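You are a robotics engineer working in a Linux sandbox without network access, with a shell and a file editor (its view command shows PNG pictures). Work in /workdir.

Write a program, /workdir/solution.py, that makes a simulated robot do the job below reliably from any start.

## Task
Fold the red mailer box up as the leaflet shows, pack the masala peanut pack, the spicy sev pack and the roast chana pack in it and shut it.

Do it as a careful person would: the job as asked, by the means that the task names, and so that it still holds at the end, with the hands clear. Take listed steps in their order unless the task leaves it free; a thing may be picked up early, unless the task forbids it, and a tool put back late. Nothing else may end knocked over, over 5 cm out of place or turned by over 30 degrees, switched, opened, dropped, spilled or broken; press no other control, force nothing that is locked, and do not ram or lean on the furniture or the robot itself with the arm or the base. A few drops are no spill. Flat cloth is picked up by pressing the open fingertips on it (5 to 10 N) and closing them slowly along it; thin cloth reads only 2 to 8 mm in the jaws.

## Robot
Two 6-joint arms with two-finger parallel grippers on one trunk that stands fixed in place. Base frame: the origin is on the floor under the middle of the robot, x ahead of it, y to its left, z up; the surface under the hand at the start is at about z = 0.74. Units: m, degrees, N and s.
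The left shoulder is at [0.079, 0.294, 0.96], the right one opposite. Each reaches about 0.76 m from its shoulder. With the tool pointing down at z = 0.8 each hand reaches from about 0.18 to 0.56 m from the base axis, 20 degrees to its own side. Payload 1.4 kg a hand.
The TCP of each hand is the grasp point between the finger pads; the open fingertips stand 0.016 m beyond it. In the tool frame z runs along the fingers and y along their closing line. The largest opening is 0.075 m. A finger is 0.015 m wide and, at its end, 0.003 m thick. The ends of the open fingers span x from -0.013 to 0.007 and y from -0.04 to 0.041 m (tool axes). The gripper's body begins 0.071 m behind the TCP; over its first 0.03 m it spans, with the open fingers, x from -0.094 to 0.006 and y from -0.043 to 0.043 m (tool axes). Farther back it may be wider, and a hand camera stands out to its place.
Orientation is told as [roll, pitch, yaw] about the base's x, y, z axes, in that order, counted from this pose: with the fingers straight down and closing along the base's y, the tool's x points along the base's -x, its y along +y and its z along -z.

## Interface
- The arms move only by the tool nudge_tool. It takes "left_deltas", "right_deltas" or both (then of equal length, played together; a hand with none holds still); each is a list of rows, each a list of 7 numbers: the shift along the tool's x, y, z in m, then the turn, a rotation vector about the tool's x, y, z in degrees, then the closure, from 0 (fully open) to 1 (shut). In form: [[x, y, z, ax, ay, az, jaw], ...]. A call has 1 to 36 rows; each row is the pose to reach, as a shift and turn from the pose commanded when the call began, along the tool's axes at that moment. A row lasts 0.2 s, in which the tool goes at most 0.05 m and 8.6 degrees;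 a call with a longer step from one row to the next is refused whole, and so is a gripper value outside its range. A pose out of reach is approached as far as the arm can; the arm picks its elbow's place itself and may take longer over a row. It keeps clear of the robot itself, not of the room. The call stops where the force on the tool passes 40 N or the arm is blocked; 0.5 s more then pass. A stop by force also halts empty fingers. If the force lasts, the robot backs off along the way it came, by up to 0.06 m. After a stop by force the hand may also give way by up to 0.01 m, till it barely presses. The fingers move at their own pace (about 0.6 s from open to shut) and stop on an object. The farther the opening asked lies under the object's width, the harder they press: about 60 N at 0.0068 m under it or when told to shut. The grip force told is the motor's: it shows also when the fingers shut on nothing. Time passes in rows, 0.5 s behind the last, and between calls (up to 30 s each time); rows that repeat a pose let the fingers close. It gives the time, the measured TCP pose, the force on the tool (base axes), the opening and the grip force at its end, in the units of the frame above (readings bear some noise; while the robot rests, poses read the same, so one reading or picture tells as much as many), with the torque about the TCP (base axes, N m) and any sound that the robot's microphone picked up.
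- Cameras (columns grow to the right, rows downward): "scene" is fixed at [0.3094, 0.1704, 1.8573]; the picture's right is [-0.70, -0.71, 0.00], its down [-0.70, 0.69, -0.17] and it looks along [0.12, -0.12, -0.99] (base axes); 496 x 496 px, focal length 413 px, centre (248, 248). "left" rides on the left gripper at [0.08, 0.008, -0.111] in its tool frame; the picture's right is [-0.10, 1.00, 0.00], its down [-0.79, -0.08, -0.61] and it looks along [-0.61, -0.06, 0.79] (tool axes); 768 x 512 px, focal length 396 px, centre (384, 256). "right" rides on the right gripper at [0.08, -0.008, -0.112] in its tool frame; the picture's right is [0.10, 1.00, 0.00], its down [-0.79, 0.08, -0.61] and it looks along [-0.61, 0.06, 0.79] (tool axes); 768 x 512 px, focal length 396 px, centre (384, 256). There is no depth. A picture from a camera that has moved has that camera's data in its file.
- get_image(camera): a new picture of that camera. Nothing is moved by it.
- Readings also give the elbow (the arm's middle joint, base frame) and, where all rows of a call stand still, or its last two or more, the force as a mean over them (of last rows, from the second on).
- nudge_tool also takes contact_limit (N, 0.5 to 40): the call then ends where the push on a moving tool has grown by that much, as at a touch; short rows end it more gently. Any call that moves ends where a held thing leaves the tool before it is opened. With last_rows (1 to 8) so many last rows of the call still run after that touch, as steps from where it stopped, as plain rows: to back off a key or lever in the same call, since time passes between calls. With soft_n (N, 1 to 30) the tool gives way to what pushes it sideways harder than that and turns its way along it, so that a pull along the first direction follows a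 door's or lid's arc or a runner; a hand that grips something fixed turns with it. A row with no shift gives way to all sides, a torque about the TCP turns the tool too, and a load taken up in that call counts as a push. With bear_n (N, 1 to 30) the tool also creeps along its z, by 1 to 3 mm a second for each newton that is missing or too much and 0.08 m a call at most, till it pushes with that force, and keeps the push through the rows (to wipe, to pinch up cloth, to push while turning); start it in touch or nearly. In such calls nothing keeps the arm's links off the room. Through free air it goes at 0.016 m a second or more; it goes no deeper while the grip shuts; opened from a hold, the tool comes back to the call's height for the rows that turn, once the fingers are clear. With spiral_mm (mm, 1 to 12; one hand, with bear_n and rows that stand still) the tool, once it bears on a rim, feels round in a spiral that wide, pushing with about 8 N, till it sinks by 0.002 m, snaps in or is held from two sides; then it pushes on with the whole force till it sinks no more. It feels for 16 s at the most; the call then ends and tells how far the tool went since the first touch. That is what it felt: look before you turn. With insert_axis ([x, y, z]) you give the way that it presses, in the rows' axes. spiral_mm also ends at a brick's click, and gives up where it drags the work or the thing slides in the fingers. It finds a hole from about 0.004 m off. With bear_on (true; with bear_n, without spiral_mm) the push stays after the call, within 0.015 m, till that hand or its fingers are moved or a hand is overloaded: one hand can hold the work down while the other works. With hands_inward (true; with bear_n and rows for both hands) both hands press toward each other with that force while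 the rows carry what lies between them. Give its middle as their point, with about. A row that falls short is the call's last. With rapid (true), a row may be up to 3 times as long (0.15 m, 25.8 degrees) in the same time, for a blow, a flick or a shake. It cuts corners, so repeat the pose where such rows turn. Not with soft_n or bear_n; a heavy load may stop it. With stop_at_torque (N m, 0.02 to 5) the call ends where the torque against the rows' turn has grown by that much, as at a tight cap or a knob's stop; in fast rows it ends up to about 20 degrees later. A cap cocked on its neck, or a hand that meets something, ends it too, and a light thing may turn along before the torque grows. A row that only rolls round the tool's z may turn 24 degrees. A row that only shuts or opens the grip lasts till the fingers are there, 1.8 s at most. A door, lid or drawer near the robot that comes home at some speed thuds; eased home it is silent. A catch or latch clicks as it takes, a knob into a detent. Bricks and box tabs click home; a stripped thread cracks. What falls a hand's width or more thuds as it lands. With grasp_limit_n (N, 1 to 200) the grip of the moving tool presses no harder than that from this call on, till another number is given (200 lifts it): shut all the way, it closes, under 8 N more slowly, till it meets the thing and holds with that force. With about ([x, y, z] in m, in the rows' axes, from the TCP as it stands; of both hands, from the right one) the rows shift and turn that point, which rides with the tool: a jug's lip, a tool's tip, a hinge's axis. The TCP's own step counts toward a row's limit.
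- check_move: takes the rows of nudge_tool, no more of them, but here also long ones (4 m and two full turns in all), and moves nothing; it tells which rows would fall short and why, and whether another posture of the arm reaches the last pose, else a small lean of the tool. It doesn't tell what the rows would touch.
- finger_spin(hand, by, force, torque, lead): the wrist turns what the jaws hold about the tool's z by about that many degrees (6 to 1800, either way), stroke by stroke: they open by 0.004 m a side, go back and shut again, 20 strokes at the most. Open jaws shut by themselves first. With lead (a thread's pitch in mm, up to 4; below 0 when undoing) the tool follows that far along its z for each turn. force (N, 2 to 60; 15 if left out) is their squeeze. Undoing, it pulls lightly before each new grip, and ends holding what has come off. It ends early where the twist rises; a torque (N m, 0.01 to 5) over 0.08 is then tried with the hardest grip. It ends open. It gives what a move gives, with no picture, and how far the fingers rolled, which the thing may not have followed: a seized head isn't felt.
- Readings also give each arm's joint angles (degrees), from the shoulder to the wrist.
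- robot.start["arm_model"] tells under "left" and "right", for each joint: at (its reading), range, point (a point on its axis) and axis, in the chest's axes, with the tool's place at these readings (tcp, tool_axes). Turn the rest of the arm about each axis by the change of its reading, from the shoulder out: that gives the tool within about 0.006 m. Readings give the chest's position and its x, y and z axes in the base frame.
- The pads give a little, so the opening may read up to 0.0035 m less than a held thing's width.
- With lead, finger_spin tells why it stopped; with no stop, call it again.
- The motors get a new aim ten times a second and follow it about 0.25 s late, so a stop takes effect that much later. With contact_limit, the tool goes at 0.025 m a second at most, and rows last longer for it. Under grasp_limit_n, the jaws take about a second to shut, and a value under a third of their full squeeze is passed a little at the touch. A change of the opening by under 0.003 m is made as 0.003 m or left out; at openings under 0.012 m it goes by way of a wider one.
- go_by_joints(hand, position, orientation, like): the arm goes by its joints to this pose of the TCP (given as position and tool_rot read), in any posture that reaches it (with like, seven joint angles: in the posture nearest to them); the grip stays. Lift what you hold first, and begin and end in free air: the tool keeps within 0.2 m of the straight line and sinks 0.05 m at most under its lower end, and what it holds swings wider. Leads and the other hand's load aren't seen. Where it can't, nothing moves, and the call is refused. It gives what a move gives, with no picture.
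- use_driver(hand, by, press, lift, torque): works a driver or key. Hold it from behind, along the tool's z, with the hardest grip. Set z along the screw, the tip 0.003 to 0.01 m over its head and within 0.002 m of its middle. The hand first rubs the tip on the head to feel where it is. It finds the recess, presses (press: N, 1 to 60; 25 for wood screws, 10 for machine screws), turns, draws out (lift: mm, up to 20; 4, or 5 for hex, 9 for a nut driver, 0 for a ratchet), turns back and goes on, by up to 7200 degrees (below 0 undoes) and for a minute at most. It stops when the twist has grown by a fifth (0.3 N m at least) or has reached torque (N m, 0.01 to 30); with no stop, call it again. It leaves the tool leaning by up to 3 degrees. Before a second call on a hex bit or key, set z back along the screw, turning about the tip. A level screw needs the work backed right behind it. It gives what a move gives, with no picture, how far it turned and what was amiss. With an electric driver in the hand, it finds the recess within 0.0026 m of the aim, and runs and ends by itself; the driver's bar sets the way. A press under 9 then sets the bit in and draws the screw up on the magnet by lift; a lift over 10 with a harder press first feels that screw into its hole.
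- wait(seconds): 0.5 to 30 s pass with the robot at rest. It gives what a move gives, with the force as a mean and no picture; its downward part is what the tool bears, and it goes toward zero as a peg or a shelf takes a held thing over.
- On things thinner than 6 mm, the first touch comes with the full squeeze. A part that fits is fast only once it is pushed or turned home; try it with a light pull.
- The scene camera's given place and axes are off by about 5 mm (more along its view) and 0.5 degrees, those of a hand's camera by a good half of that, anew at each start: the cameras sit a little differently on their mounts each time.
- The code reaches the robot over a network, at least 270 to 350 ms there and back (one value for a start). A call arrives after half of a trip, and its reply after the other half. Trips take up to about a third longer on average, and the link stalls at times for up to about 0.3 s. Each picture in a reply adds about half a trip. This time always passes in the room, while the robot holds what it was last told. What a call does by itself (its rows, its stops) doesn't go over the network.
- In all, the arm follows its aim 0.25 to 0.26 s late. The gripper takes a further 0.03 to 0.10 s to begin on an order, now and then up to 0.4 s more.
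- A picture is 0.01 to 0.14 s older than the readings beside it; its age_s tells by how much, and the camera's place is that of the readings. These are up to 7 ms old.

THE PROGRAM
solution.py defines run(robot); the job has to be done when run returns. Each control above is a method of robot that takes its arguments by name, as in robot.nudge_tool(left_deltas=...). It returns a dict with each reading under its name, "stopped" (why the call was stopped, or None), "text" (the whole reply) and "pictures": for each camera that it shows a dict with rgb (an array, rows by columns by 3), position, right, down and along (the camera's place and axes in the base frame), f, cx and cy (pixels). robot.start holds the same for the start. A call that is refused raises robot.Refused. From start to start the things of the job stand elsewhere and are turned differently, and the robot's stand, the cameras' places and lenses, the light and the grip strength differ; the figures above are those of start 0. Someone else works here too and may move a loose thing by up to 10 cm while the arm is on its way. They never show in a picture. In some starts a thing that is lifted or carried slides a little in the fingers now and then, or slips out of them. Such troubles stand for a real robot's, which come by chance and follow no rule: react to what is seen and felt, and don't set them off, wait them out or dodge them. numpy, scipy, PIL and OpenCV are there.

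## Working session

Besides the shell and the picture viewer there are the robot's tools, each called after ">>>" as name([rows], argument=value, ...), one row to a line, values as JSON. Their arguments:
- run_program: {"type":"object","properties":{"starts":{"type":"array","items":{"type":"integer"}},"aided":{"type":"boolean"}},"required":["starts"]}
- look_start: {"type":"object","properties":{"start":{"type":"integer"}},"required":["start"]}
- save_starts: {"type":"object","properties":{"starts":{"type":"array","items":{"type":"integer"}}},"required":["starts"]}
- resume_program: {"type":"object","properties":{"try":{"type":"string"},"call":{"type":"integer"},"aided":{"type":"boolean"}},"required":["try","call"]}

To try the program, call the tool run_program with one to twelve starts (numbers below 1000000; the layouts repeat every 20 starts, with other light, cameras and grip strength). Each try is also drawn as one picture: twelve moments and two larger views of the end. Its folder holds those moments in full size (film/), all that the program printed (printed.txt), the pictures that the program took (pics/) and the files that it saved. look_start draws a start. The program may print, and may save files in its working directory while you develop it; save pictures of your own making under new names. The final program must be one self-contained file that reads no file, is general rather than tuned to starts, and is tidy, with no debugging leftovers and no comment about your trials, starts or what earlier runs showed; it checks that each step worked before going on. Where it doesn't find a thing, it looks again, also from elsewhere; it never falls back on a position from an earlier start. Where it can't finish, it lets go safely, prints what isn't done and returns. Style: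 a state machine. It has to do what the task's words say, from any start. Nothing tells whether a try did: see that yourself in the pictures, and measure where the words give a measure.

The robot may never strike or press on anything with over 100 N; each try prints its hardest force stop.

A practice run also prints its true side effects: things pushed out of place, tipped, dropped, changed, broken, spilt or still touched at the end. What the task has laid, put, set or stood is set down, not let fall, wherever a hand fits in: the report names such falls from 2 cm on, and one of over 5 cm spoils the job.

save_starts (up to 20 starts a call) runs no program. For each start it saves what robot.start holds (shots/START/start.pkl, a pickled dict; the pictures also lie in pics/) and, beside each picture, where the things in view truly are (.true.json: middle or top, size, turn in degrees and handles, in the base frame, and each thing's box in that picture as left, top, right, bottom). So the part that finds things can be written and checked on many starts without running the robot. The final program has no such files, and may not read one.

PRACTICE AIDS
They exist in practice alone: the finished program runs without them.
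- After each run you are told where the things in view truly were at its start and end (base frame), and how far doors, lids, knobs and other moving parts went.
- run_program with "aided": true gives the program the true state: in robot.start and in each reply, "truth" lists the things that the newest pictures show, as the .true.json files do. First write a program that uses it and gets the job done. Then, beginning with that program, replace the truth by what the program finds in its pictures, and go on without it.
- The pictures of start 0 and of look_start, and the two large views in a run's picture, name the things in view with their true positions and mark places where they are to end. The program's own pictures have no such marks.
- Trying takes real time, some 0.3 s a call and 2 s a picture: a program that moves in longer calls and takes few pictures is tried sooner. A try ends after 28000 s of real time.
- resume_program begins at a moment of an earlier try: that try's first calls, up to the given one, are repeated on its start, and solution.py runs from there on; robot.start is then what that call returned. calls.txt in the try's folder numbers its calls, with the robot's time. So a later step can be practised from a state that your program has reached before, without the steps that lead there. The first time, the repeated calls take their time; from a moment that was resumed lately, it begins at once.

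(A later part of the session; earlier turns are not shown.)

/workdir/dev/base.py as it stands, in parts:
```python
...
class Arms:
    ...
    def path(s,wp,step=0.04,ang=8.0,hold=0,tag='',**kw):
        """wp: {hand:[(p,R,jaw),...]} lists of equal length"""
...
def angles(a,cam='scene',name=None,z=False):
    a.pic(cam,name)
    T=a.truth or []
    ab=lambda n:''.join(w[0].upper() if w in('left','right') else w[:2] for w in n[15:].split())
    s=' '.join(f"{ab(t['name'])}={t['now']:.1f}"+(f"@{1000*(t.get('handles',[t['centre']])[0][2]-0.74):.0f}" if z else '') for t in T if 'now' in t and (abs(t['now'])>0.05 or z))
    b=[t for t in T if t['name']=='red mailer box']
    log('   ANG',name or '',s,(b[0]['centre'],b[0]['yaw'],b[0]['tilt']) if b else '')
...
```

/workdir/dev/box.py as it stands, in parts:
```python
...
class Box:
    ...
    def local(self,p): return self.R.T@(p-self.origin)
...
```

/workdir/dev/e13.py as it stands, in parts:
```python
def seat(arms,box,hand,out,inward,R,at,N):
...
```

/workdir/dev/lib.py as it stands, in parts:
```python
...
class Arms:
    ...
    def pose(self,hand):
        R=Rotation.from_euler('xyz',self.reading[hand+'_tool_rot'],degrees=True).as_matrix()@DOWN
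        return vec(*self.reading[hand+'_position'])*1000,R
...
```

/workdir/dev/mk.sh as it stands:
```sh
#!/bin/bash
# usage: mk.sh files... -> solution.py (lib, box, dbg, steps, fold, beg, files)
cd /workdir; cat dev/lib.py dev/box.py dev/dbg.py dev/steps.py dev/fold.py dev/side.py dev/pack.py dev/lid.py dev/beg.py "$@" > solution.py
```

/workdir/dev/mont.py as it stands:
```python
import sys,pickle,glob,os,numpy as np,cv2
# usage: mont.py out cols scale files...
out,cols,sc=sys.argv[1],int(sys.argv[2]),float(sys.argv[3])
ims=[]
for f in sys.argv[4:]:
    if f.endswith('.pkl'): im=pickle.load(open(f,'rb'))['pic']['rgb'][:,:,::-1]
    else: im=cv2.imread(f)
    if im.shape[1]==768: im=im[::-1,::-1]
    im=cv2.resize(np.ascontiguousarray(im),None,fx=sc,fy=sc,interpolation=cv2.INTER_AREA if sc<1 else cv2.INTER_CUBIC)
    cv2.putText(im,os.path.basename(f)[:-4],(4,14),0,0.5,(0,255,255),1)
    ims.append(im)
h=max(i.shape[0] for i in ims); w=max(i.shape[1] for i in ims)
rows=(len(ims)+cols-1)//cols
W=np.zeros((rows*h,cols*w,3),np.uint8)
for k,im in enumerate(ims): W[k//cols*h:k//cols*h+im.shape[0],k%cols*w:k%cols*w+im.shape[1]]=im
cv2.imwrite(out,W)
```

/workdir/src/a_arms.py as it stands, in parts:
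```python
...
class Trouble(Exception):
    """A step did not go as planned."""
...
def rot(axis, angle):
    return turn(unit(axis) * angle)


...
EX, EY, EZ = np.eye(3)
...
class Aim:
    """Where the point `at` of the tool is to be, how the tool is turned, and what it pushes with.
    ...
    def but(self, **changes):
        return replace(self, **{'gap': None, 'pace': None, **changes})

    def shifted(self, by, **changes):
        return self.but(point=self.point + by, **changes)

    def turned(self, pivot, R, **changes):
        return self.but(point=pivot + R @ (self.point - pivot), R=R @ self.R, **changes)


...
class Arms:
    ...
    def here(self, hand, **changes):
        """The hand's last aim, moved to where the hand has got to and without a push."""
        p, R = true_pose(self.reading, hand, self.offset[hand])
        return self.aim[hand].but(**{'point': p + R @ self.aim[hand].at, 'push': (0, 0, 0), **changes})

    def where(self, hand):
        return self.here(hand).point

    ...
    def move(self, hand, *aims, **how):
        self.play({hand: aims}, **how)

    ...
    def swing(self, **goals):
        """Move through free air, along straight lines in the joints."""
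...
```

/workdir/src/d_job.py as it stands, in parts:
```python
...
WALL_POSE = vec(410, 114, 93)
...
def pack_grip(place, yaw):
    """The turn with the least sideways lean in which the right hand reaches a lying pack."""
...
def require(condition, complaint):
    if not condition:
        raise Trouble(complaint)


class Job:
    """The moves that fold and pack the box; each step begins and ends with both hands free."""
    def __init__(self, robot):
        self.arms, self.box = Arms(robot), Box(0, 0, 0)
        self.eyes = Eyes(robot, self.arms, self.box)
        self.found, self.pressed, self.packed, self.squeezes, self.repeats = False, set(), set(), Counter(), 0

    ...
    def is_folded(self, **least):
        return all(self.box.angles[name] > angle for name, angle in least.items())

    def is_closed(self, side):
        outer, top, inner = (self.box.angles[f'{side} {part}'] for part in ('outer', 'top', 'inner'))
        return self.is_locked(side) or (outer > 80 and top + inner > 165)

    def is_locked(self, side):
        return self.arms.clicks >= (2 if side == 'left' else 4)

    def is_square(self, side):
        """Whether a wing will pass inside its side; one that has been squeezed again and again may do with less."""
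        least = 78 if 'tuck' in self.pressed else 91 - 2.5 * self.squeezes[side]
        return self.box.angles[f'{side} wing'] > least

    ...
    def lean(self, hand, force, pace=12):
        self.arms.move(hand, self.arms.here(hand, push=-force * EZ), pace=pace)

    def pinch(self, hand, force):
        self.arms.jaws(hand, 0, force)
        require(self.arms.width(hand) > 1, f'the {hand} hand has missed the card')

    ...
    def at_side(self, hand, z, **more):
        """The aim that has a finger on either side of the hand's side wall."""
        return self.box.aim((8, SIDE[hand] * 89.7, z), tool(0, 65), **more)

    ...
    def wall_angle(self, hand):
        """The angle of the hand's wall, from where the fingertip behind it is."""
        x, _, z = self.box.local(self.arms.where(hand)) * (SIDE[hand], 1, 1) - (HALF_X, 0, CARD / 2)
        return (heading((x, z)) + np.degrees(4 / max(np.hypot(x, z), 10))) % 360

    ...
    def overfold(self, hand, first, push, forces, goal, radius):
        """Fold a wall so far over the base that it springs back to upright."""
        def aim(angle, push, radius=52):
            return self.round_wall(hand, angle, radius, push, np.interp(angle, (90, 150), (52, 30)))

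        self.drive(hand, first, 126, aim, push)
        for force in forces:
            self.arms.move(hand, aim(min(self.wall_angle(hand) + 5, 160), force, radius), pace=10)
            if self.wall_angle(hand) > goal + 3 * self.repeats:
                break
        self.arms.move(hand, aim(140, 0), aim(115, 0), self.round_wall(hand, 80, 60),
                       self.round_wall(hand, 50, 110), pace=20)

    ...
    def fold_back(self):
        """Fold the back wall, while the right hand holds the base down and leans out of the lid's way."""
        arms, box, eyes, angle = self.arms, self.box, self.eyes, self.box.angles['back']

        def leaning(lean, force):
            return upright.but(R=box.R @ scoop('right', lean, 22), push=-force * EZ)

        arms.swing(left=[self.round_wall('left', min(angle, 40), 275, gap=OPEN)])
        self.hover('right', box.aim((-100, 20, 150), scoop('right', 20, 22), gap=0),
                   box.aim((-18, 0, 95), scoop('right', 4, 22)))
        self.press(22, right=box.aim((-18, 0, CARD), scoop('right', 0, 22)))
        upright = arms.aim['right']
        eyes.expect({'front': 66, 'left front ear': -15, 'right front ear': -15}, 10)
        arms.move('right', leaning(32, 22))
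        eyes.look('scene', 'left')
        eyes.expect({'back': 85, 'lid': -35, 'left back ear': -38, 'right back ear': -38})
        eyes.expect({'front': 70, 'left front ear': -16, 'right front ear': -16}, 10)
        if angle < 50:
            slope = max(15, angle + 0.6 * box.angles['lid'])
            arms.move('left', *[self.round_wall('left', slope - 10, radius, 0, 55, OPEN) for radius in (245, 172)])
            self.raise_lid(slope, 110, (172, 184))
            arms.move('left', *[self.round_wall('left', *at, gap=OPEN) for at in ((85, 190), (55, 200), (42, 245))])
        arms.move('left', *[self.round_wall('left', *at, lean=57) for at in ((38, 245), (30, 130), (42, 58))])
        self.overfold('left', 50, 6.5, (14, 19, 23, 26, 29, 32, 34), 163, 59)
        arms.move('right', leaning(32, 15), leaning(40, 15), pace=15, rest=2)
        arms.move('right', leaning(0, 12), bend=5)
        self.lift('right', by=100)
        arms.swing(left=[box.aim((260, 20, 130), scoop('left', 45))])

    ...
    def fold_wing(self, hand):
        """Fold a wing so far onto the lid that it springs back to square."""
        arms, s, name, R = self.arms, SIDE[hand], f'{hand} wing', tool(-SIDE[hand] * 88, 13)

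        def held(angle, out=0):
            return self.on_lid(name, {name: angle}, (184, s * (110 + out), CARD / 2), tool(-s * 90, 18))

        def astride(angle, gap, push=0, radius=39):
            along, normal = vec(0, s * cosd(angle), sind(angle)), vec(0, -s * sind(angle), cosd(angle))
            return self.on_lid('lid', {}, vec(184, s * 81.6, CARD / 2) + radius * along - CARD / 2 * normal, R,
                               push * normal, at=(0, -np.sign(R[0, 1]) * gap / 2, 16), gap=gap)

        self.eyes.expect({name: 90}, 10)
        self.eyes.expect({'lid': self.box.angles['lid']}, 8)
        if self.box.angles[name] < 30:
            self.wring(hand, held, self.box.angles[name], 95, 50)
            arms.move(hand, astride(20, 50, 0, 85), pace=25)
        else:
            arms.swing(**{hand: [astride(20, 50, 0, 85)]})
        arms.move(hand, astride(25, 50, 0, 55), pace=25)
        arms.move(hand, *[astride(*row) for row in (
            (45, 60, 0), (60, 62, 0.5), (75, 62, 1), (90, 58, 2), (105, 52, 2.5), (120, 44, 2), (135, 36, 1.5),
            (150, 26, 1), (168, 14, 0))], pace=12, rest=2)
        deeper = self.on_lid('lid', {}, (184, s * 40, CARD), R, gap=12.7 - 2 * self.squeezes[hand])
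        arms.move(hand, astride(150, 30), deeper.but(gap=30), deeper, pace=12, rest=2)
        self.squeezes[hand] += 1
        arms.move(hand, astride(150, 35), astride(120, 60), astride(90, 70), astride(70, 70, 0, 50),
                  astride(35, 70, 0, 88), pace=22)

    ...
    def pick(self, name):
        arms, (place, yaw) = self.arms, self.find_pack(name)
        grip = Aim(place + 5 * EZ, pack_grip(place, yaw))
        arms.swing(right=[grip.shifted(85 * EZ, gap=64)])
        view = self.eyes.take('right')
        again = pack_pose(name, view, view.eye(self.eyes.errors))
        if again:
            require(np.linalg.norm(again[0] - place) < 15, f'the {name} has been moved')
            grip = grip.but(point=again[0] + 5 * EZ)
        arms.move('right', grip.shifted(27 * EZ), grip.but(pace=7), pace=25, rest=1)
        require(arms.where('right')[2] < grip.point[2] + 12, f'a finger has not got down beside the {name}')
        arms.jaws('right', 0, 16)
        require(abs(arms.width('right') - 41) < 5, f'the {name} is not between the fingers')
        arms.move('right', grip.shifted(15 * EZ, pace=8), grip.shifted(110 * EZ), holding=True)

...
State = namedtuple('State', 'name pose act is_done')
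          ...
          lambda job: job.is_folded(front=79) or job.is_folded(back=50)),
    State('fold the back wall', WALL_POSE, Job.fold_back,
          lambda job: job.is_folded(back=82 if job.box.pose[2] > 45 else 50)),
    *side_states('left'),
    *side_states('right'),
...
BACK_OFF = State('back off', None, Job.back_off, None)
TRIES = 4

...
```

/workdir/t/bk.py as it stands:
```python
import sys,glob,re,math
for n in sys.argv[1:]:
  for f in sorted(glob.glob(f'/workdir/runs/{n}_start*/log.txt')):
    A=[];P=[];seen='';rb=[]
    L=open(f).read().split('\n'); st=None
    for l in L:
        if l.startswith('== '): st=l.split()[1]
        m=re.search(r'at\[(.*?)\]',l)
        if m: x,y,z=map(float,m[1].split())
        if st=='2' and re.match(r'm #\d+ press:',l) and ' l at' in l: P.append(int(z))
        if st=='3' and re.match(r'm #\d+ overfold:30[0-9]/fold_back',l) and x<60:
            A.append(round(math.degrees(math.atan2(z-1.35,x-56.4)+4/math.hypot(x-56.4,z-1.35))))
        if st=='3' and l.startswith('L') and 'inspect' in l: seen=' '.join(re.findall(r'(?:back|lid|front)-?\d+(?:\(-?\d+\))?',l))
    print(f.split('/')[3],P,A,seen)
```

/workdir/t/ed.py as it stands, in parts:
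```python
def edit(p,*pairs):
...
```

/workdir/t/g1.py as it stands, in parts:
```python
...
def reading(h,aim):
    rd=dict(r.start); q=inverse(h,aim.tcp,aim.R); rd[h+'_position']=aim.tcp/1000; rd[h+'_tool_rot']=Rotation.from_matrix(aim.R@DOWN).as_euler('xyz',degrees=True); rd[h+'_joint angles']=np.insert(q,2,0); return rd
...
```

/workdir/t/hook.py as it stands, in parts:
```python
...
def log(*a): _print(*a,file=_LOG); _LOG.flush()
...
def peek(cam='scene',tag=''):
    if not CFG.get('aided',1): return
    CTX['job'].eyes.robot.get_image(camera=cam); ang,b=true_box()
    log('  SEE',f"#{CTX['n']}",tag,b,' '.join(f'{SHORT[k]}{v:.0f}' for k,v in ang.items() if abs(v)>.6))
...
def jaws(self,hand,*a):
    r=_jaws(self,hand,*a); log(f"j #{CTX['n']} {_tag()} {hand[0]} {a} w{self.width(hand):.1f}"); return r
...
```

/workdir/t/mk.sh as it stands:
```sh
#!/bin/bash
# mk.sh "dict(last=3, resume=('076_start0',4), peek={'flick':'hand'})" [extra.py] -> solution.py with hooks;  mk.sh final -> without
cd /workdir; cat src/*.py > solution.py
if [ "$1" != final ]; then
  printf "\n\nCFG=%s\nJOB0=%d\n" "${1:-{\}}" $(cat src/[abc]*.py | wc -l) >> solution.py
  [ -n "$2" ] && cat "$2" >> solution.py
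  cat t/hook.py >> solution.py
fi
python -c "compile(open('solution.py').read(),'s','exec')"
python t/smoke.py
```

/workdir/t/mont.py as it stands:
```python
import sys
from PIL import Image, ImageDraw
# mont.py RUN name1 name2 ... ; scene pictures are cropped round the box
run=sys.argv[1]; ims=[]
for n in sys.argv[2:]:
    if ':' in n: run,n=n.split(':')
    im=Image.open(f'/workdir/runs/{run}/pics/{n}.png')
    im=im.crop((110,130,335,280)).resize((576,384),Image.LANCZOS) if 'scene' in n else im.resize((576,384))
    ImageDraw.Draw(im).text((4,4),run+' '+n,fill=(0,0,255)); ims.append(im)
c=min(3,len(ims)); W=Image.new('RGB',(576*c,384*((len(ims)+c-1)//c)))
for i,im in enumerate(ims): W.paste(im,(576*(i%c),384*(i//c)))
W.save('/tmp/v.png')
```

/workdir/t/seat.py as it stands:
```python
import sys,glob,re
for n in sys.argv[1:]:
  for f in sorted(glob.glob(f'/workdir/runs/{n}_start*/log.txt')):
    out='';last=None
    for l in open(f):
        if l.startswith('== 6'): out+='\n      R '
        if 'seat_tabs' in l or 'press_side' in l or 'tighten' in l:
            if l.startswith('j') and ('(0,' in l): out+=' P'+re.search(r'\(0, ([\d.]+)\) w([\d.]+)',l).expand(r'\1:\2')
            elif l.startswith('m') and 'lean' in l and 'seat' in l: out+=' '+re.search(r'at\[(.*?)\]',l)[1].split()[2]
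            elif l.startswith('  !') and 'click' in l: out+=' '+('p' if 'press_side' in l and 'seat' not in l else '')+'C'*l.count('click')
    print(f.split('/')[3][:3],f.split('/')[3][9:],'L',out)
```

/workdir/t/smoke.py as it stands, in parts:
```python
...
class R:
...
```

```bash
cd /workdir
python - <<'E'
import sys
sys.path.insert(0,'t')
from ed import edit
edit('d',
("""        grip = Aim(place + 5 * EZ, pack_grip(place, yaw))
        arms.swing(right=[grip.shifted(85 * EZ, gap=64)])
""","""        grip = Aim(place + 5 * EZ, pack_grip(place, yaw))
        along = rot(EZ, yaw) @ EX * np.sign(grip.R[:, 2] @ rot(EZ, yaw) @ EX)
        arms.swing(right=[grip.shifted(90 * EZ - 40 * along, gap=64)])
"""),
("""        arms.move('right', grip.shifted(27 * EZ), grip.but(pace=7), pace=25, rest=1)
        require(arms.where('right')[2] < grip.point[2] + 12, f'a finger has not got down beside the {name}')
        arms.jaws('right', 0, 16)
""","""        for aside in (0, 5, -5, 10, -10)[:1 + 2 * self.repeats]:
            aim = grip.shifted(aside * np.cross(EZ, along))
            arms.move('right', arms.aim['right'].shifted(27 * EZ * bool(aside)), aim.shifted(27 * EZ), aim.but(pace=7),
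                      pace=25, rest=1)
            if arms.where('right')[2] < grip.point[2] + 12:
                break
        else:
            raise Trouble(f'the fingers do not get down beside the {name}')
        arms.jaws('right', 0, 16)
"""),
("""            if self.wall_angle(hand) > goal + 3 * self.repeats:""","""            if self.wall_angle(hand) > goal + 6 * self.repeats:"""),
("""    def is_closed(self, side):""","""    def is_back_up(self):
        \"\"\"Whether the back wall has been folded far enough; the lid is bent back by as much.\"\"\"
        if self.box.pose[2] < 45 or self.folds['back'] > 2:
            return self.is_folded(back=50)
        return self.is_folded(back=82) and self.box.angles['lid'] < -28

    def is_closed(self, side):"""),
("""        self.overfold('left', 50, 6.5, (14, 19, 23, 26, 29, 32, 34), 163, 59)
""","""        self.overfold('left', 50, 6.5, (14, 19, 23, 26, 29, 32, 34), 163, 59)
        self.folds['back'] += 1
"""),
("""    State('fold the back wall', WALL_POSE, Job.fold_back,
          lambda job: job.is_folded(back=82 if job.box.pose[2] > 45 else 50)),
""","""    State('fold the back wall', WALL_POSE, Job.fold_back, Job.is_back_up),
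"""),
("self.packed, self.squeezes, self.repeats","self.packed, self.folds, self.repeats"),
("91 - 2.5 * self.squeezes[side]","91 - 2.5 * self.folds[f'{side} wing']"),
("12.7 - 2 * self.squeezes[hand]","12.7 - 2 * self.folds[name]"),
("self.squeezes[hand] += 1","self.folds[name] += 1"),
("TRIES = 4","TRIES = 5"))
E
cat > /tmp/x1.py <<'E'
_old_seat=Job.seat_tabs
def seat_tabs(self,hand):
    arms=self.arms
    if not self.is_locked(hand):
        arms.move(hand,self.at_side(hand,32,gap=18),pace=20)
        self.pinch(hand,10)
        for force,wig in ((8,0),(15,0),(15,1),(15,1),(20,0),(20,1)):
            if self.is_locked(hand) or self.box.local(arms.where(hand))[2]<10: break
            if wig:
                aim=arms.here(hand,push=-force*EZ)
                arms.move(hand,*[aim.turned(aim.point,rot(self.box.R@EY,a)) for a in (8,-8,0)],bend=6)
            else: self.lean(hand,force,8)
            log('  TRY',force,wig,self.box.local(arms.where(hand)).round(),arms.clicks,arms.reading[hand+'_wrist_force']); peek(hand)
        self.lean(hand,0,15); arms.jaws(hand,18); log('  TRY end',arms.clicks); peek(hand)
    _old_seat(self,hand)
Job.seat_tabs=seat_tabs
E
t/mk.sh "dict(last=6,tries=3)" /tmp/x1.py
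```

```text
smoke ok
```

>>> run_program(starts=[44,54,56,41], aided=true)

```text
start 44: the program ran to its end; ended at 539 s after 281 calls; force stops 0; side effects: none; picture: runs/114_start44/film.png
truly, at the start (base frame, m): red mailer box middle [0.435, 0.221, 0.741], turned -56.0 degrees; masala peanut pack middle [0.404, -0.216, 0.757], turned -70.0 degrees; red mailer box inside top [0.438, 0.223, 0.743], turned -56.0 degrees; spicy sev pack middle [0.474, -0.187, 0.757], turned -67.0 degrees; roast chana pack middle [0.544, -0.157, 0.757], turned -64.0 degrees; red mailer box front wall middle [0.361, 0.171, 0.741], turned to 0.0 degrees (shut 90.0, open 0.0); red mailer box right front ear middle [0.426, 0.077, 0.741], turned to -0.0 degrees (shut 90.0, open 0.0); red mailer box left front ear middle [0.298, 0.267, 0.741], turned to -0.0 degrees (shut 90.0, open 0.0); red mailer box right outer wall middle [0.505, 0.117, 0.741], turned to -0.0 degrees (shut 90.0, open 0.0); red mailer box left outer wall middle [0.364, 0.326, 0.741], turned to -0.0 degrees (shut 90.0, open 0.0); red mailer box right wall top middle [0.525, 0.087, 0.741], turned to 0.0 degrees (shut 90.0, open 0.0); red mailer box back wall middle [0.508, 0.271, 0.741], turned to -0.0 degrees (shut 90.0, open 0.0); red mailer box left wall top middle [0.344, 0.355, 0.741], turned to 0.0 degrees (shut 90.0, open 0.0); red mailer box right back ear middle [0.572, 0.175, 0.741], turned to 0.0 degrees (shut 90.0, open 0.0); red mailer box right inner wall middle [0.545, 0.058, 0.741], turned to 0.0 degrees (shut 90.0, open 0.0); red mailer box left back ear middle [0.443, 0.365, 0.741], turned to 0.0 degrees (shut 90.0, open 0.0)
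truly, at the end (base frame, m): red mailer box middle [0.384, 0.194, 0.741], turned -93.0 degrees; masala peanut pack middle [0.404, -0.216, 0.757], turned -70.0 degrees; red mailer box inside top [0.388, 0.194, 0.743], turned -93.0 degrees; spicy sev pack middle [0.474, -0.187, 0.757], turned -67.0 degrees; roast chana pack middle [0.544, -0.157, 0.757], turned -64.0 degrees; red mailer box left lid wing middle [0.48, 0.296, 0.85], turned to 0.6 degrees (shut 90.0, open 0.0); red mailer box left wall top middle [0.388, 0.284, 0.807], turned to 81.2 degrees (shut 90.0, open 0.0); red mailer box left outer wall middle [0.389, 0.287, 0.774], turned to 89.6 degrees (shut 90.0, open 0.0); red mailer box left inner wall middle [0.388, 0.28, 0.776], turned to 98.1 degrees (shut 90.0, open 0.0); red mailer box left back ear middle [0.42, 0.283, 0.773], turned to 89.5 degrees (shut 90.0, open 0.0); pack tray middle [0.474, -0.187, 0.747], turned -67.0 degrees; red mailer box lid middle [0.476, 0.19, 0.85], turned to -36.8 degrees (shut 90.0, open 0.0); red mailer box tuck flap middle [0.528, 0.188, 0.916], turned to -1.2 degrees (shut 90.0, open 0.0); red mailer box back wall middle [0.441, 0.192, 0.774], turned to 88.9 degrees (shut 90.0, open 0.0); red mailer box front wall middle [0.327, 0.197, 0.774], turned to 89.0 degrees (shut 90.0, open 0.0); red mailer box right lid wing middle [0.471, 0.084, 0.85], turned to -0.5 degrees (shut 90.0, open 0.0)
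truly, parts that move: red mailer box front wall turns from 90 (shut) to 0 (open) degrees: 0 at the start, 0 to 149.3 on the way, 89 at the end; red mailer box right front ear turns from 90 (shut) to 0 (open) degrees: -0 at the start, -35.5 to 164.3 on the way, 89.5 at the end; red mailer box left front ear turns from 90 (shut) to 0 (open) degrees: -0 at the start, -35.5 to 162.5 on the way, 89.6 at the end; red mailer box right outer wall turns from 90 (shut) to 0 (open) degrees: -0 at the start, -0 to 90.4 on the way, 89.6 at the end; red mailer box left outer wall turns from 90 (shut) to 0 (open) degrees: -0 at the start, -0 to 90.3 on the way, 89.6 at the end; red mailer box right wall top turns from 90 (shut) to 0 (open) degrees: 0 at the start, 0 to 98.8 on the way, 80.1 at the end; red mailer box back wall turns from 90 (shut) to 0 (open) degrees: -0 at the start, -0 to 159.1 on the way, 88.9 at the end; red mailer box left wall top turns from 90 (shut) to 0 (open) degrees: 0 at the start, 0 to 96.8 on the way, 81.2 at the end

start 54: the program ran to its end; ended at 570 s after 294 calls; force stops 0; side effects: none; picture: runs/114_start54/film.png
truly, at the start (base frame, m): red mailer box middle [0.382, 0.169, 0.741], turned -104.0 degrees; masala peanut pack middle [0.342, -0.178, 0.757], turned -101.0 degrees; red mailer box inside top [0.386, 0.168, 0.743], turned -104.0 degrees; spicy sev pack middle [0.417, -0.188, 0.757], turned -98.0 degrees; roast chana pack middle [0.493, -0.198, 0.757], turned -95.0 degrees; red mailer box front wall middle [0.296, 0.191, 0.741], turned to 0.0 degrees (shut 90.0, open 0.0); red mailer box back wall middle [0.469, 0.148, 0.741], turned to -0.0 degrees (shut 90.0, open 0.0); red mailer box right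 outer wall middle [0.352, 0.047, 0.741], turned to -0.0 degrees (shut 90.0, open 0.0); red mailer box left outer wall middle [0.413, 0.292, 0.741], turned to -0.0 degrees (shut 90.0, open 0.0); red mailer box right front ear middle [0.269, 0.079, 0.741], turned to -0.0 degrees (shut 90.0, open 0.0); red mailer box left front ear middle [0.325, 0.302, 0.741], turned to -0.0 degrees (shut 90.0, open 0.0); red mailer box right back ear middle [0.439, 0.037, 0.741], turned to 0.0 degrees (shut 90.0, open 0.0); red mailer box right inner wall middle [0.335, -0.022, 0.741], turned to 0.0 degrees (shut 90.0, open 0.0); red mailer box left back ear middle [0.495, 0.26, 0.741], turned to 0.0 degrees (shut 90.0, open 0.0); red mailer box right wall top middle [0.343, 0.012, 0.741], turned to 0.0 degrees (shut 90.0, open 0.0); red mailer box left wall top middle [0.421, 0.326, 0.741], turned to 0.0 degrees (shut 90.0, open 0.0)
truly, at the end (base frame, m): red mailer box middle [0.383, 0.186, 0.741], turned -93.0 degrees; masala peanut pack middle [0.342, -0.178, 0.757], turned -101.0 degrees; red mailer box inside top [0.387, 0.186, 0.743], turned -93.0 degrees; spicy sev pack middle [0.417, -0.188, 0.757], turned -98.0 degrees; roast chana pack middle [0.493, -0.198, 0.757], turned -95.0 degrees; red mailer box left lid wing middle [0.482, 0.287, 0.849], turned to -1.3 degrees (shut 90.0, open 0.0); red mailer box left wall top middle [0.389, 0.276, 0.807], turned to 81.5 degrees (shut 90.0, open 0.0); pack tray middle [0.417, -0.188, 0.747], turned -98.0 degrees; red mailer box left outer wall middle [0.389, 0.28, 0.774], turned to 89.6 degrees (shut 90.0, open 0.0); red mailer box left inner wall middle [0.389, 0.273, 0.776], turned to 97.8 degrees (shut 90.0, open 0.0);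 red mailer box left back ear middle [0.421, 0.275, 0.773], turned to 89.5 degrees (shut 90.0, open 0.0); red mailer box lid middle [0.475, 0.181, 0.85], turned to -37.2 degrees (shut 90.0, open 0.0); red mailer box tuck flap middle [0.527, 0.178, 0.915], turned to -1.3 degrees (shut 90.0, open 0.0); red mailer box back wall middle [0.44, 0.183, 0.774], turned to 88.9 degrees (shut 90.0, open 0.0); red mailer box front wall middle [0.326, 0.19, 0.774], turned to 89.0 degrees (shut 90.0, open 0.0); red mailer box right lid wing middle [0.469, 0.075, 0.85], turned to 0.1 degrees (shut 90.0, open 0.0)
truly, parts that move: red mailer box front wall turns from 90 (shut) to 0 (open) degrees: 0 at the start, 0 to 151.4 on the way, 89 at the end; red mailer box back wall turns from 90 (shut) to 0 (open) degrees: -0 at the start, -0 to 161 on the way, 88.9 at the end; red mailer box right outer wall turns from 90 (shut) to 0 (open) degrees: -0 at the start, -0 to 90.4 on the way, 89.6 at the end; red mailer box left outer wall turns from 90 (shut) to 0 (open) degrees: -0 at the start, -0 to 90.4 on the way, 89.6 at the end; red mailer box right front ear turns from 90 (shut) to 0 (open) degrees: -0 at the start, -43 to 166.3 on the way, 89.5 at the end; red mailer box left front ear turns from 90 (shut) to 0 (open) degrees: -0 at the start, -43 to 160.5 on the way, 89.5 at the end; red mailer box right back ear turns from 90 (shut) to 0 (open) degrees: 0 at the start, -77.5 to 166.5 on the way, 89.5 at the end; red mailer box right inner wall turns from 90 (shut) to 0 (open) degrees: 0 at the start, 0 to 107.5 on the way, 99.5 at the end

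start 56: the program ran to its end; ended at 656 s after 332 calls; force stops 0; side effects: none; picture: runs/114_start56/film.png
truly, at the start (base frame, m): red mailer box middle [0.371, 0.199, 0.741], turned -117.0 degrees; masala peanut pack middle [0.368, -0.134, 0.757], turned -118.0 degrees; red mailer box inside top [0.375, 0.197, 0.743], turned -117.0 degrees; spicy sev pack middle [0.437, -0.166, 0.757], turned -115.0 degrees; roast chana pack middle [0.506, -0.198, 0.757], turned -112.0 degrees; red mailer box front wall middle [0.292, 0.239, 0.741], turned to 0.0 degrees (shut 90.0, open 0.0); red mailer box back wall middle [0.45, 0.158, 0.741], turned to -0.0 degrees (shut 90.0, open 0.0); red mailer box right outer wall middle [0.313, 0.087, 0.741], turned to -0.0 degrees (shut 90.0, open 0.0); red mailer box right front ear middle [0.241, 0.137, 0.741], turned to -0.0 degrees (shut 90.0, open 0.0); red mailer box left outer wall middle [0.429, 0.311, 0.741], turned to -0.0 degrees (shut 90.0, open 0.0); red mailer box left front ear middle [0.346, 0.341, 0.741], turned to -0.0 degrees (shut 90.0, open 0.0); red mailer box right back ear middle [0.396, 0.056, 0.741], turned to 0.0 degrees (shut 90.0, open 0.0); red mailer box right wall top middle [0.297, 0.055, 0.741], turned to 0.0 degrees (shut 90.0, open 0.0); red mailer box left back ear middle [0.502, 0.261, 0.741], turned to 0.0 degrees (shut 90.0, open 0.0); red mailer box left wall top middle [0.446, 0.342, 0.741], turned to 0.0 degrees (shut 90.0, open 0.0); red mailer box right inner wall middle [0.281, 0.023, 0.741], turned to 0.0 degrees (shut 90.0, open 0.0)
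truly, at the end (base frame, m): red mailer box middle [0.391, 0.188, 0.741], turned -95.0 degrees; masala peanut pack middle [0.368, -0.134, 0.757], turned -118.0 degrees; red mailer box inside top [0.395, 0.188, 0.743], turned -95.0 degrees; spicy sev pack middle [0.437, -0.166, 0.757], turned -115.0 degrees; roast chana pack middle [0.506, -0.198, 0.757], turned -112.0 degrees; red mailer box left lid wing middle [0.484, 0.287, 0.855], turned to 0.4 degrees (shut 90.0, open 0.0); red mailer box left wall top middle [0.398, 0.278, 0.807], turned to 81.7 degrees (shut 90.0, open 0.0); red mailer box left outer wall middle [0.399, 0.282, 0.774], turned to 89.6 degrees (shut 90.0, open 0.0); red mailer box left inner wall middle [0.398, 0.275, 0.776], turned to 97.6 degrees (shut 90.0, open 0.0); red mailer box left back ear middle [0.43, 0.276, 0.773], turned to 89.5 degrees (shut 90.0, open 0.0); pack tray middle [0.437, -0.166, 0.747], turned -115.0 degrees; red mailer box tuck flap middle [0.516, 0.178, 0.927], turned to -1.3 degrees (shut 90.0, open 0.0); red mailer box lid middle [0.475, 0.181, 0.855], turned to -27.8 degrees (shut 90.0, open 0.0); red mailer box back wall middle [0.448, 0.184, 0.774], turned to 88.8 degrees (shut 90.0, open 0.0); red mailer box front wall middle [0.334, 0.193, 0.774], turned to 88.9 degrees (shut 90.0, open 0.0); red mailer box right lid wing middle [0.466, 0.076, 0.855], turned to -0.6 degrees (shut 90.0, open 0.0)
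truly, parts that move: red mailer box front wall turns from 90 (shut) to 0 (open) degrees: 0 at the start, -0.1 to 161 on the way, 88.9 at the end; red mailer box back wall turns from 90 (shut) to 0 (open) degrees: -0 at the start, -0 to 160.7 on the way, 88.8 at the end; red mailer box right outer wall turns from 90 (shut) to 0 (open) degrees: -0 at the start, -0 to 90.4 on the way, 89.6 at the end; red mailer box right front ear turns from 90 (shut) to 0 (open) degrees: -0 at the start, -77.1 to 166 on the way, 89.5 at the end; red mailer box left outer wall turns from 90 (shut) to 0 (open) degrees: -0 at the start, -0 to 90.4 on the way, 89.6 at the end; red mailer box left front ear turns from 90 (shut) to 0 (open) degrees: -0 at the start, -77.1 to 156.9 on the way, 89.6 at the end; red mailer box right back ear turns from 90 (shut) to 0 (open) degrees: 0 at the start, -76.7 to 167.1 on the way, 89.5 at the end; red mailer box right wall top turns from 90 (shut) to 0 (open) degrees: 0 at the start, 0 to 98.2 on the way, 80.3 at the end

start 41: the program ran to its end; ended at 540 s after 290 calls; force stops 0; side effects: none; picture: runs/114_start41/film.png
truly, at the start (base frame, m): red mailer box middle [0.403, 0.151, 0.741], turned -103.0 degrees; masala peanut pack middle [0.361, -0.157, 0.757], turned -99.0 degrees; red mailer box inside top [0.407, 0.151, 0.743], turned -103.0 degrees; spicy sev pack middle [0.436, -0.165, 0.757], turned -96.0 degrees; roast chana pack middle [0.512, -0.173, 0.757], turned -93.0 degrees; red mailer box front wall middle [0.317, 0.171, 0.741], turned to 0.0 degrees (shut 90.0, open 0.0); red mailer box right front ear middle [0.292, 0.059, 0.741], turned to -0.0 degrees (shut 90.0, open 0.0); red mailer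 box right outer wall middle [0.375, 0.029, 0.741], turned to -0.0 degrees (shut 90.0, open 0.0); red mailer box right wall top middle [0.367, -0.006, 0.741], turned to 0.0 degrees (shut 90.0, open 0.0); red mailer box right inner wall middle [0.36, -0.041, 0.741], turned to 0.0 degrees (shut 90.0, open 0.0); red mailer box left front ear middle [0.343, 0.283, 0.741], turned to -0.0 degrees (shut 90.0, open 0.0); pack tray middle [0.436, -0.165, 0.747], turned -96.0 degrees; red mailer box right back ear middle [0.463, 0.02, 0.741], turned to 0.0 degrees (shut 90.0, open 0.0); red mailer box back wall middle [0.49, 0.132, 0.741], turned to -0.0 degrees (shut 90.0, open 0.0); red mailer box left outer wall middle [0.431, 0.274, 0.741], turned to -0.0 degrees (shut 90.0, open 0.0); red mailer box left wall top middle [0.439, 0.309, 0.741], turned to 0.0 degrees (shut 90.0, open 0.0)
truly, at the end (base frame, m): red mailer box middle [0.368, 0.194, 0.741], turned -91.0 degrees; masala peanut pack middle [0.361, -0.157, 0.757], turned -99.0 degrees; red mailer box inside top [0.372, 0.194, 0.743], turned -91.0 degrees; spicy sev pack middle [0.436, -0.165, 0.757], turned -96.0 degrees; roast chana pack middle [0.512, -0.173, 0.757], turned -93.0 degrees; red mailer box left lid wing middle [0.463, 0.299, 0.849], turned to 0.7 degrees (shut 90.0, open 0.0); red mailer box left wall top middle [0.369, 0.284, 0.807], turned to 80.3 degrees (shut 90.0, open 0.0); pack tray middle [0.436, -0.165, 0.747], turned -96.0 degrees; red mailer box left outer wall middle [0.369, 0.287, 0.774], turned to 89.6 degrees (shut 90.0, open 0.0); red mailer box left inner wall middle [0.369, 0.28, 0.776], turned to 99.0 degrees (shut 90.0, open 0.0); red mailer box left back ear middle [0.401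, 0.284, 0.773], turned to 89.5 degrees (shut 90.0, open 0.0); red mailer box lid middle [0.461, 0.193, 0.848], turned to -39.3 degrees (shut 90.0, open 0.0); red mailer box tuck flap middle [0.516, 0.192, 0.912], turned to -1.3 degrees (shut 90.0, open 0.0); red mailer box back wall middle [0.425, 0.193, 0.774], turned to 88.9 degrees (shut 90.0, open 0.0); red mailer box front wall middle [0.311, 0.195, 0.774], turned to 89.0 degrees (shut 90.0, open 0.0); red mailer box right lid wing middle [0.46, 0.087, 0.848], turned to 0.2 degrees (shut 90.0, open 0.0)
truly, parts that move: red mailer box front wall turns from 90 (shut) to 0 (open) degrees: 0 at the start, -0.2 to 149.5 on the way, 89 at the end; red mailer box right front ear turns from 90 (shut) to 0 (open) degrees: -0 at the start, -36.4 to 158.9 on the way, 89.5 at the end; red mailer box right outer wall turns from 90 (shut) to 0 (open) degrees: -0 at the start, -0 to 90.4 on the way, 89.6 at the end; red mailer box right wall top turns from 90 (shut) to 0 (open) degrees: 0 at the start, 0 to 99.1 on the way, 80.2 at the end; red mailer box right inner wall turns from 90 (shut) to 0 (open) degrees: 0 at the start, 0 to 107.4 on the way, 99.1 at the end; red mailer box left front ear turns from 90 (shut) to 0 (open) degrees: -0 at the start, -36.4 to 168.4 on the way, 89.5 at the end; red mailer box right back ear turns from 90 (shut) to 0 (open) degrees: 0 at the start, -75.6 to 172 on the way, 89.5 at the end; red mailer box back wall turns from 90 (shut) to 0 (open) degrees: -0 at the start, -0 to 160.6 on the way, 88.9 at the end
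```

```bash
cd /workdir; for s in 44 54 56 41; do echo "== $s"; grep -A1 -E "TRY|seat_tabs.*\(0, " runs/114_start$s/log.txt | grep -E "TRY|SEE|\(0, " | sed -E 's/ (Rfe|Rbe|Lfe|Lbe|Lo|Ro|lid|tuck|Lw|Rw|front|back)-?[0-9]+//g; s/SEE #[0-9]+ +(\[[^]]*\]|None)//; s/j #[0-9]+ [^ ]+//; s/  +/ /g; s/\[ /[/g' | tr '\n' ' ' | sed 's/TRY/\n T/g'; echo; done; python t/bk.py 114; grep -E "^== |inspect" runs/114_start56/log.txt | grep -E "^(==|L)" | sed -n 6,12p | cut -c1-150
```

```text
== 44
 
 T 8 0 [4. 85. 29.] 0 [3.0, -0.6, 6.1]  Li102 Lt79 Rt1  
 T 15 0 [2. 85. 27.] 0 [1.4, -0.5, 12.6]  Li101 Lt79 Rt1  
 T 15 1 [2. 86. 26.] 2 [-2.9, 0.2, 12.5]  Li100 Lt80 Rt1  
 T end 2  Li99 Lt80 Rt1  
 T 8 0 [5. -89. 22.] 2 [-0.4, -1.0, 6.5]  Ri108 Li99 Lt81 Rt72  
 T 15 0 [2. -89. 19.] 2 [-0.7, -0.2, 13.0]  Ri108 Li99 Lt81 Rt72  
 T 15 1 [4. -90. 18.] 2 [-2.2, -1.4, 12.7]  Ri107 Li99 Lt81 Rt73  
 T 15 1 [4. -91. 17.] 2 [-2.8, -2.1, 12.9]  Ri106 Li99 Lt81 Rt74  
 T 20 0 [3. -90. 15.] 2 [-0.4, 0.3, 18.7]  Ri106 Li99 Lt81 Rt74  
 T 20 1 [3. -90. 13.] 2 [-2.9, -2.1, 18.6]  Ri104 Li99 Lt81 Rt76  
 T end 2  Ri103 Li99 Lt81 Rt76  r (0, 5) w9.3 
== 54
 
 T end 2  Li98 Lt81 Rt1  
 T 8 0 [6. -91. 26.] 2 [0.7, 0.3, 8.2]  Ri102 Li99 Lt81 Rt78  
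 T 15 0 [4. -92. 25.] 2 [-0.5, 1.3, 14.6]  Ri102 Li99 Lt81 Rt78  
 T 15 1 [5. -93. 23.] 4 [-3.2, -3.3, 15.3]  Ri101 Li99 Lt81 Rt80  
 T end 4  Ri100 Li99 Lt81 Rt80 
== 56
 
 T end 2  Li98 Lt81 Rt1  
 T 8 0 [5. -91. 26.] 2 [1.3, 2.0, 8.4]  Ri102 Li99 Lt82 Rt78  
 T 15 0 [4. -93. 24.] 4 [-2.2, -2.1, 14.1]  Ri100 Li99 Lt82 Rt80  
 T end 4  Ri99 Li99 Lt82 Rt80 
== 41
 
 T 8 0 [5. 86. 30.] 0 [2.0, 1.4, 5.6]  Li104 Lt70 Rt1  
 T 15 0 [3. 87. 28.] 0 [0.8, 0.1, 10.5]  Li105 Lt70 Rt1  
 T 15 1 [0. 87. 21.] 0 [1.5, 0.0, 8.0]  Li107 Lt70 Rt1  
 T 15 1 [-17. 90. 7.] 0 [2.1, -0.6, 4.7]  Li104 Lt76 Rt1  
 T end 0  Li103 Lt76 Rt1  l (0, 5) w9.0  
 T 8 0 [5. -89. 27.] 2 [1.7, 2.5, 7.9]  Ri101 Li100 Lt81 Rt79  
 T 15 0 [1. -88. 25.] 2 [1.4, 1.2, 15.5]  Ri101 Li100 Lt81 Rt79  
 T 15 1 [3. -90. 23.] 4 [-3.4, -2.4, 14.1]  Ri100 Li100 Lt81 Rt80  
 T end 4  Ri99 Li100 Lt81 Rt80 
114_start41 [7, 5, 1] [] front69 back84 lid-40
114_start44 [7, 4, -2] [] front68 back85 lid-37(-40)
114_start54 [5, 2, -4] [] front71 back90 lid-41
114_start56 [6, 3, -5] [] front72 back92 lid-26
== 2 fold the front wall #93 t169 real195
L #119 inspect:125 slr 0.91 0.90 0.90 [408 122  95] d[-16.4   1.1   1.6] tilt13.0 front92 Lfe-40 Rfe-40
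== 3 fold the back wall #119 t220 real254
L #149 inspect:125 slr 0.96 0.98 0.82 [408 117  94] d[-15.9   3.3   1.8] front72 back84 lid-18 Lfe-17(-20) Lbe-21(-18) Rfe-15(-20) Rbe-20(-18)
== 3 fold the back wall #149 t283 real332
L #177 inspect:125 slr 0.97 [409 116  94] d[-16.1   3.1   2. ] front72 back91 lid-24 Lfe-16(-19) Lbe-41 Rfe-14(-19) Rbe-42(-40)
== 3 fold the back wall #177 t341 real395
```

```bash
cd /workdir
grep -h -E "L[oti][0-9]+\(" runs/10[4-6]_start*/log.txt | grep -E "Lo[0-9]+\(?[2-7][0-9]" | cut -c1-200 | head -8; grep -h "SEE" runs/10[4-6]_start*/log.txt | grep -E " Lo[2-7][0-9]" | grep -E "Li[4-9][0-9]" | cut -c1-170 | head -8; grep -n "def roll_side" -A62 src/d_job.py | grep -n -E "def |level" | head -20
```

```text
L #258 inspect:116/back_off:165 slr 0.11 0.19 0.40 0.25 0.20 0.19 0.27 0.27 [407 183  13] d[ 98.9 -45.7  12.7] tilt55.0 lid-36~12 tuck-0~12 Lbe90(80) Lo90(51) Lt86(42) Li94(68) Rfe-17~12 Rbe-35~12
L #268 inspect:116/back_off:165 slr 0.08 0.12 0.38 0.18 0.07 0.21 0.19 0.16 0.32 0.39 0.41 0.26 [407 183  13] d[ 98.9 -45.7  12.7] tilt55.0 lid-36~12 tuck-0~12 Lbe90(80) Lo90(51) Lt86(42) Li94(68) Rfe
L #278 inspect:116/back_off:165 slr 0.10 0.28 0.39 0.13 0.09 0.17 0.23 0.18 0.39 0.36 [407 183  13] d[ 98.9 -45.7  12.7] tilt55.0 lid-36~12 tuck-0~12 Lbe90(80) Lo90(51) Lt86(42) Li94(68) Rfe-17~12 Rbe
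L #288 inspect:116/back_off:165 slr 0.06 0.14 0.14 0.10 0.32 0.16 0.12 0.28 0.35 0.23 [407 183  13] d[ 98.9 -45.7  12.7] tilt55.0 lid-36~12 tuck-0~12 Lbe90(80) Lo90(51) Lt86(42) Li94(68) Rfe-17~12 Rbe
L #249 inspect:116/back_off:165 slr 0.17 0.17 0.28 0.11 0.26 0.25 [406 187  12] d[ 85.8 -21.   16.5] tilt57.0 lid-38~12 tuck-1~12 Lfe90(84) Lbe90(83) Lo90(52) Lt86(48) Li94(65) Rfe-15~12 Rbe-38~12
L #259 inspect:116/back_off:165 slr 0.11 0.29 0.25 0.30 0.20 0.19 0.31 0.37 0.29 [406 187  12] d[ 85.8 -21.   16.5] tilt57.0 lid-38~12 tuck-1~12 Lfe90(84) Lbe90(83) Lo90(52) Lt86(48) Li94(65) Rfe-15~1
L #269 inspect:116/back_off:165 slr 0.11 0.17 0.37 0.11 0.30 0.21 0.27 0.33 0.22 [406 187  12] d[ 85.8 -21.   16.5] tilt57.0 lid-38~12 tuck-1~12 Lfe90(84) Lbe90(83) Lo90(52) Lt86(48) Li94(65) Rfe-15~1
L #279 inspect:116/back_off:165 slr 0.29 0.12 0.29 0.15 0.27 0.24 [406 187  12] d[ 85.8 -21.   16.5] tilt57.0 lid-38~12 tuck-1~12 Lfe90(84) Lbe90(83) Lo90(52) Lt86(48) Li94(65) Rfe-15~12 Rbe-38~12
1:489:    def roll_side(self, hand):
5:493-        def leaning(lean):
8:496-        def under(outer, top, inner, push, lean, gap):
13:501-        def astride(y, z, gap, angle, push):
17:505-        level = arms.here(holder)
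18:506-        held = level.but(push=-15 * EZ)
20:508-        arms.move(holder, level, level.turned(box.world((0, -s * HALF_Y, 0)), rot(box.R @ EX, s * 13)), pace=15)
22:510-        arms.move(holder, level, held, pace=15)
36:524-    def seat_tabs(self, hand):
51:539-    def close_side(self, hand):
```

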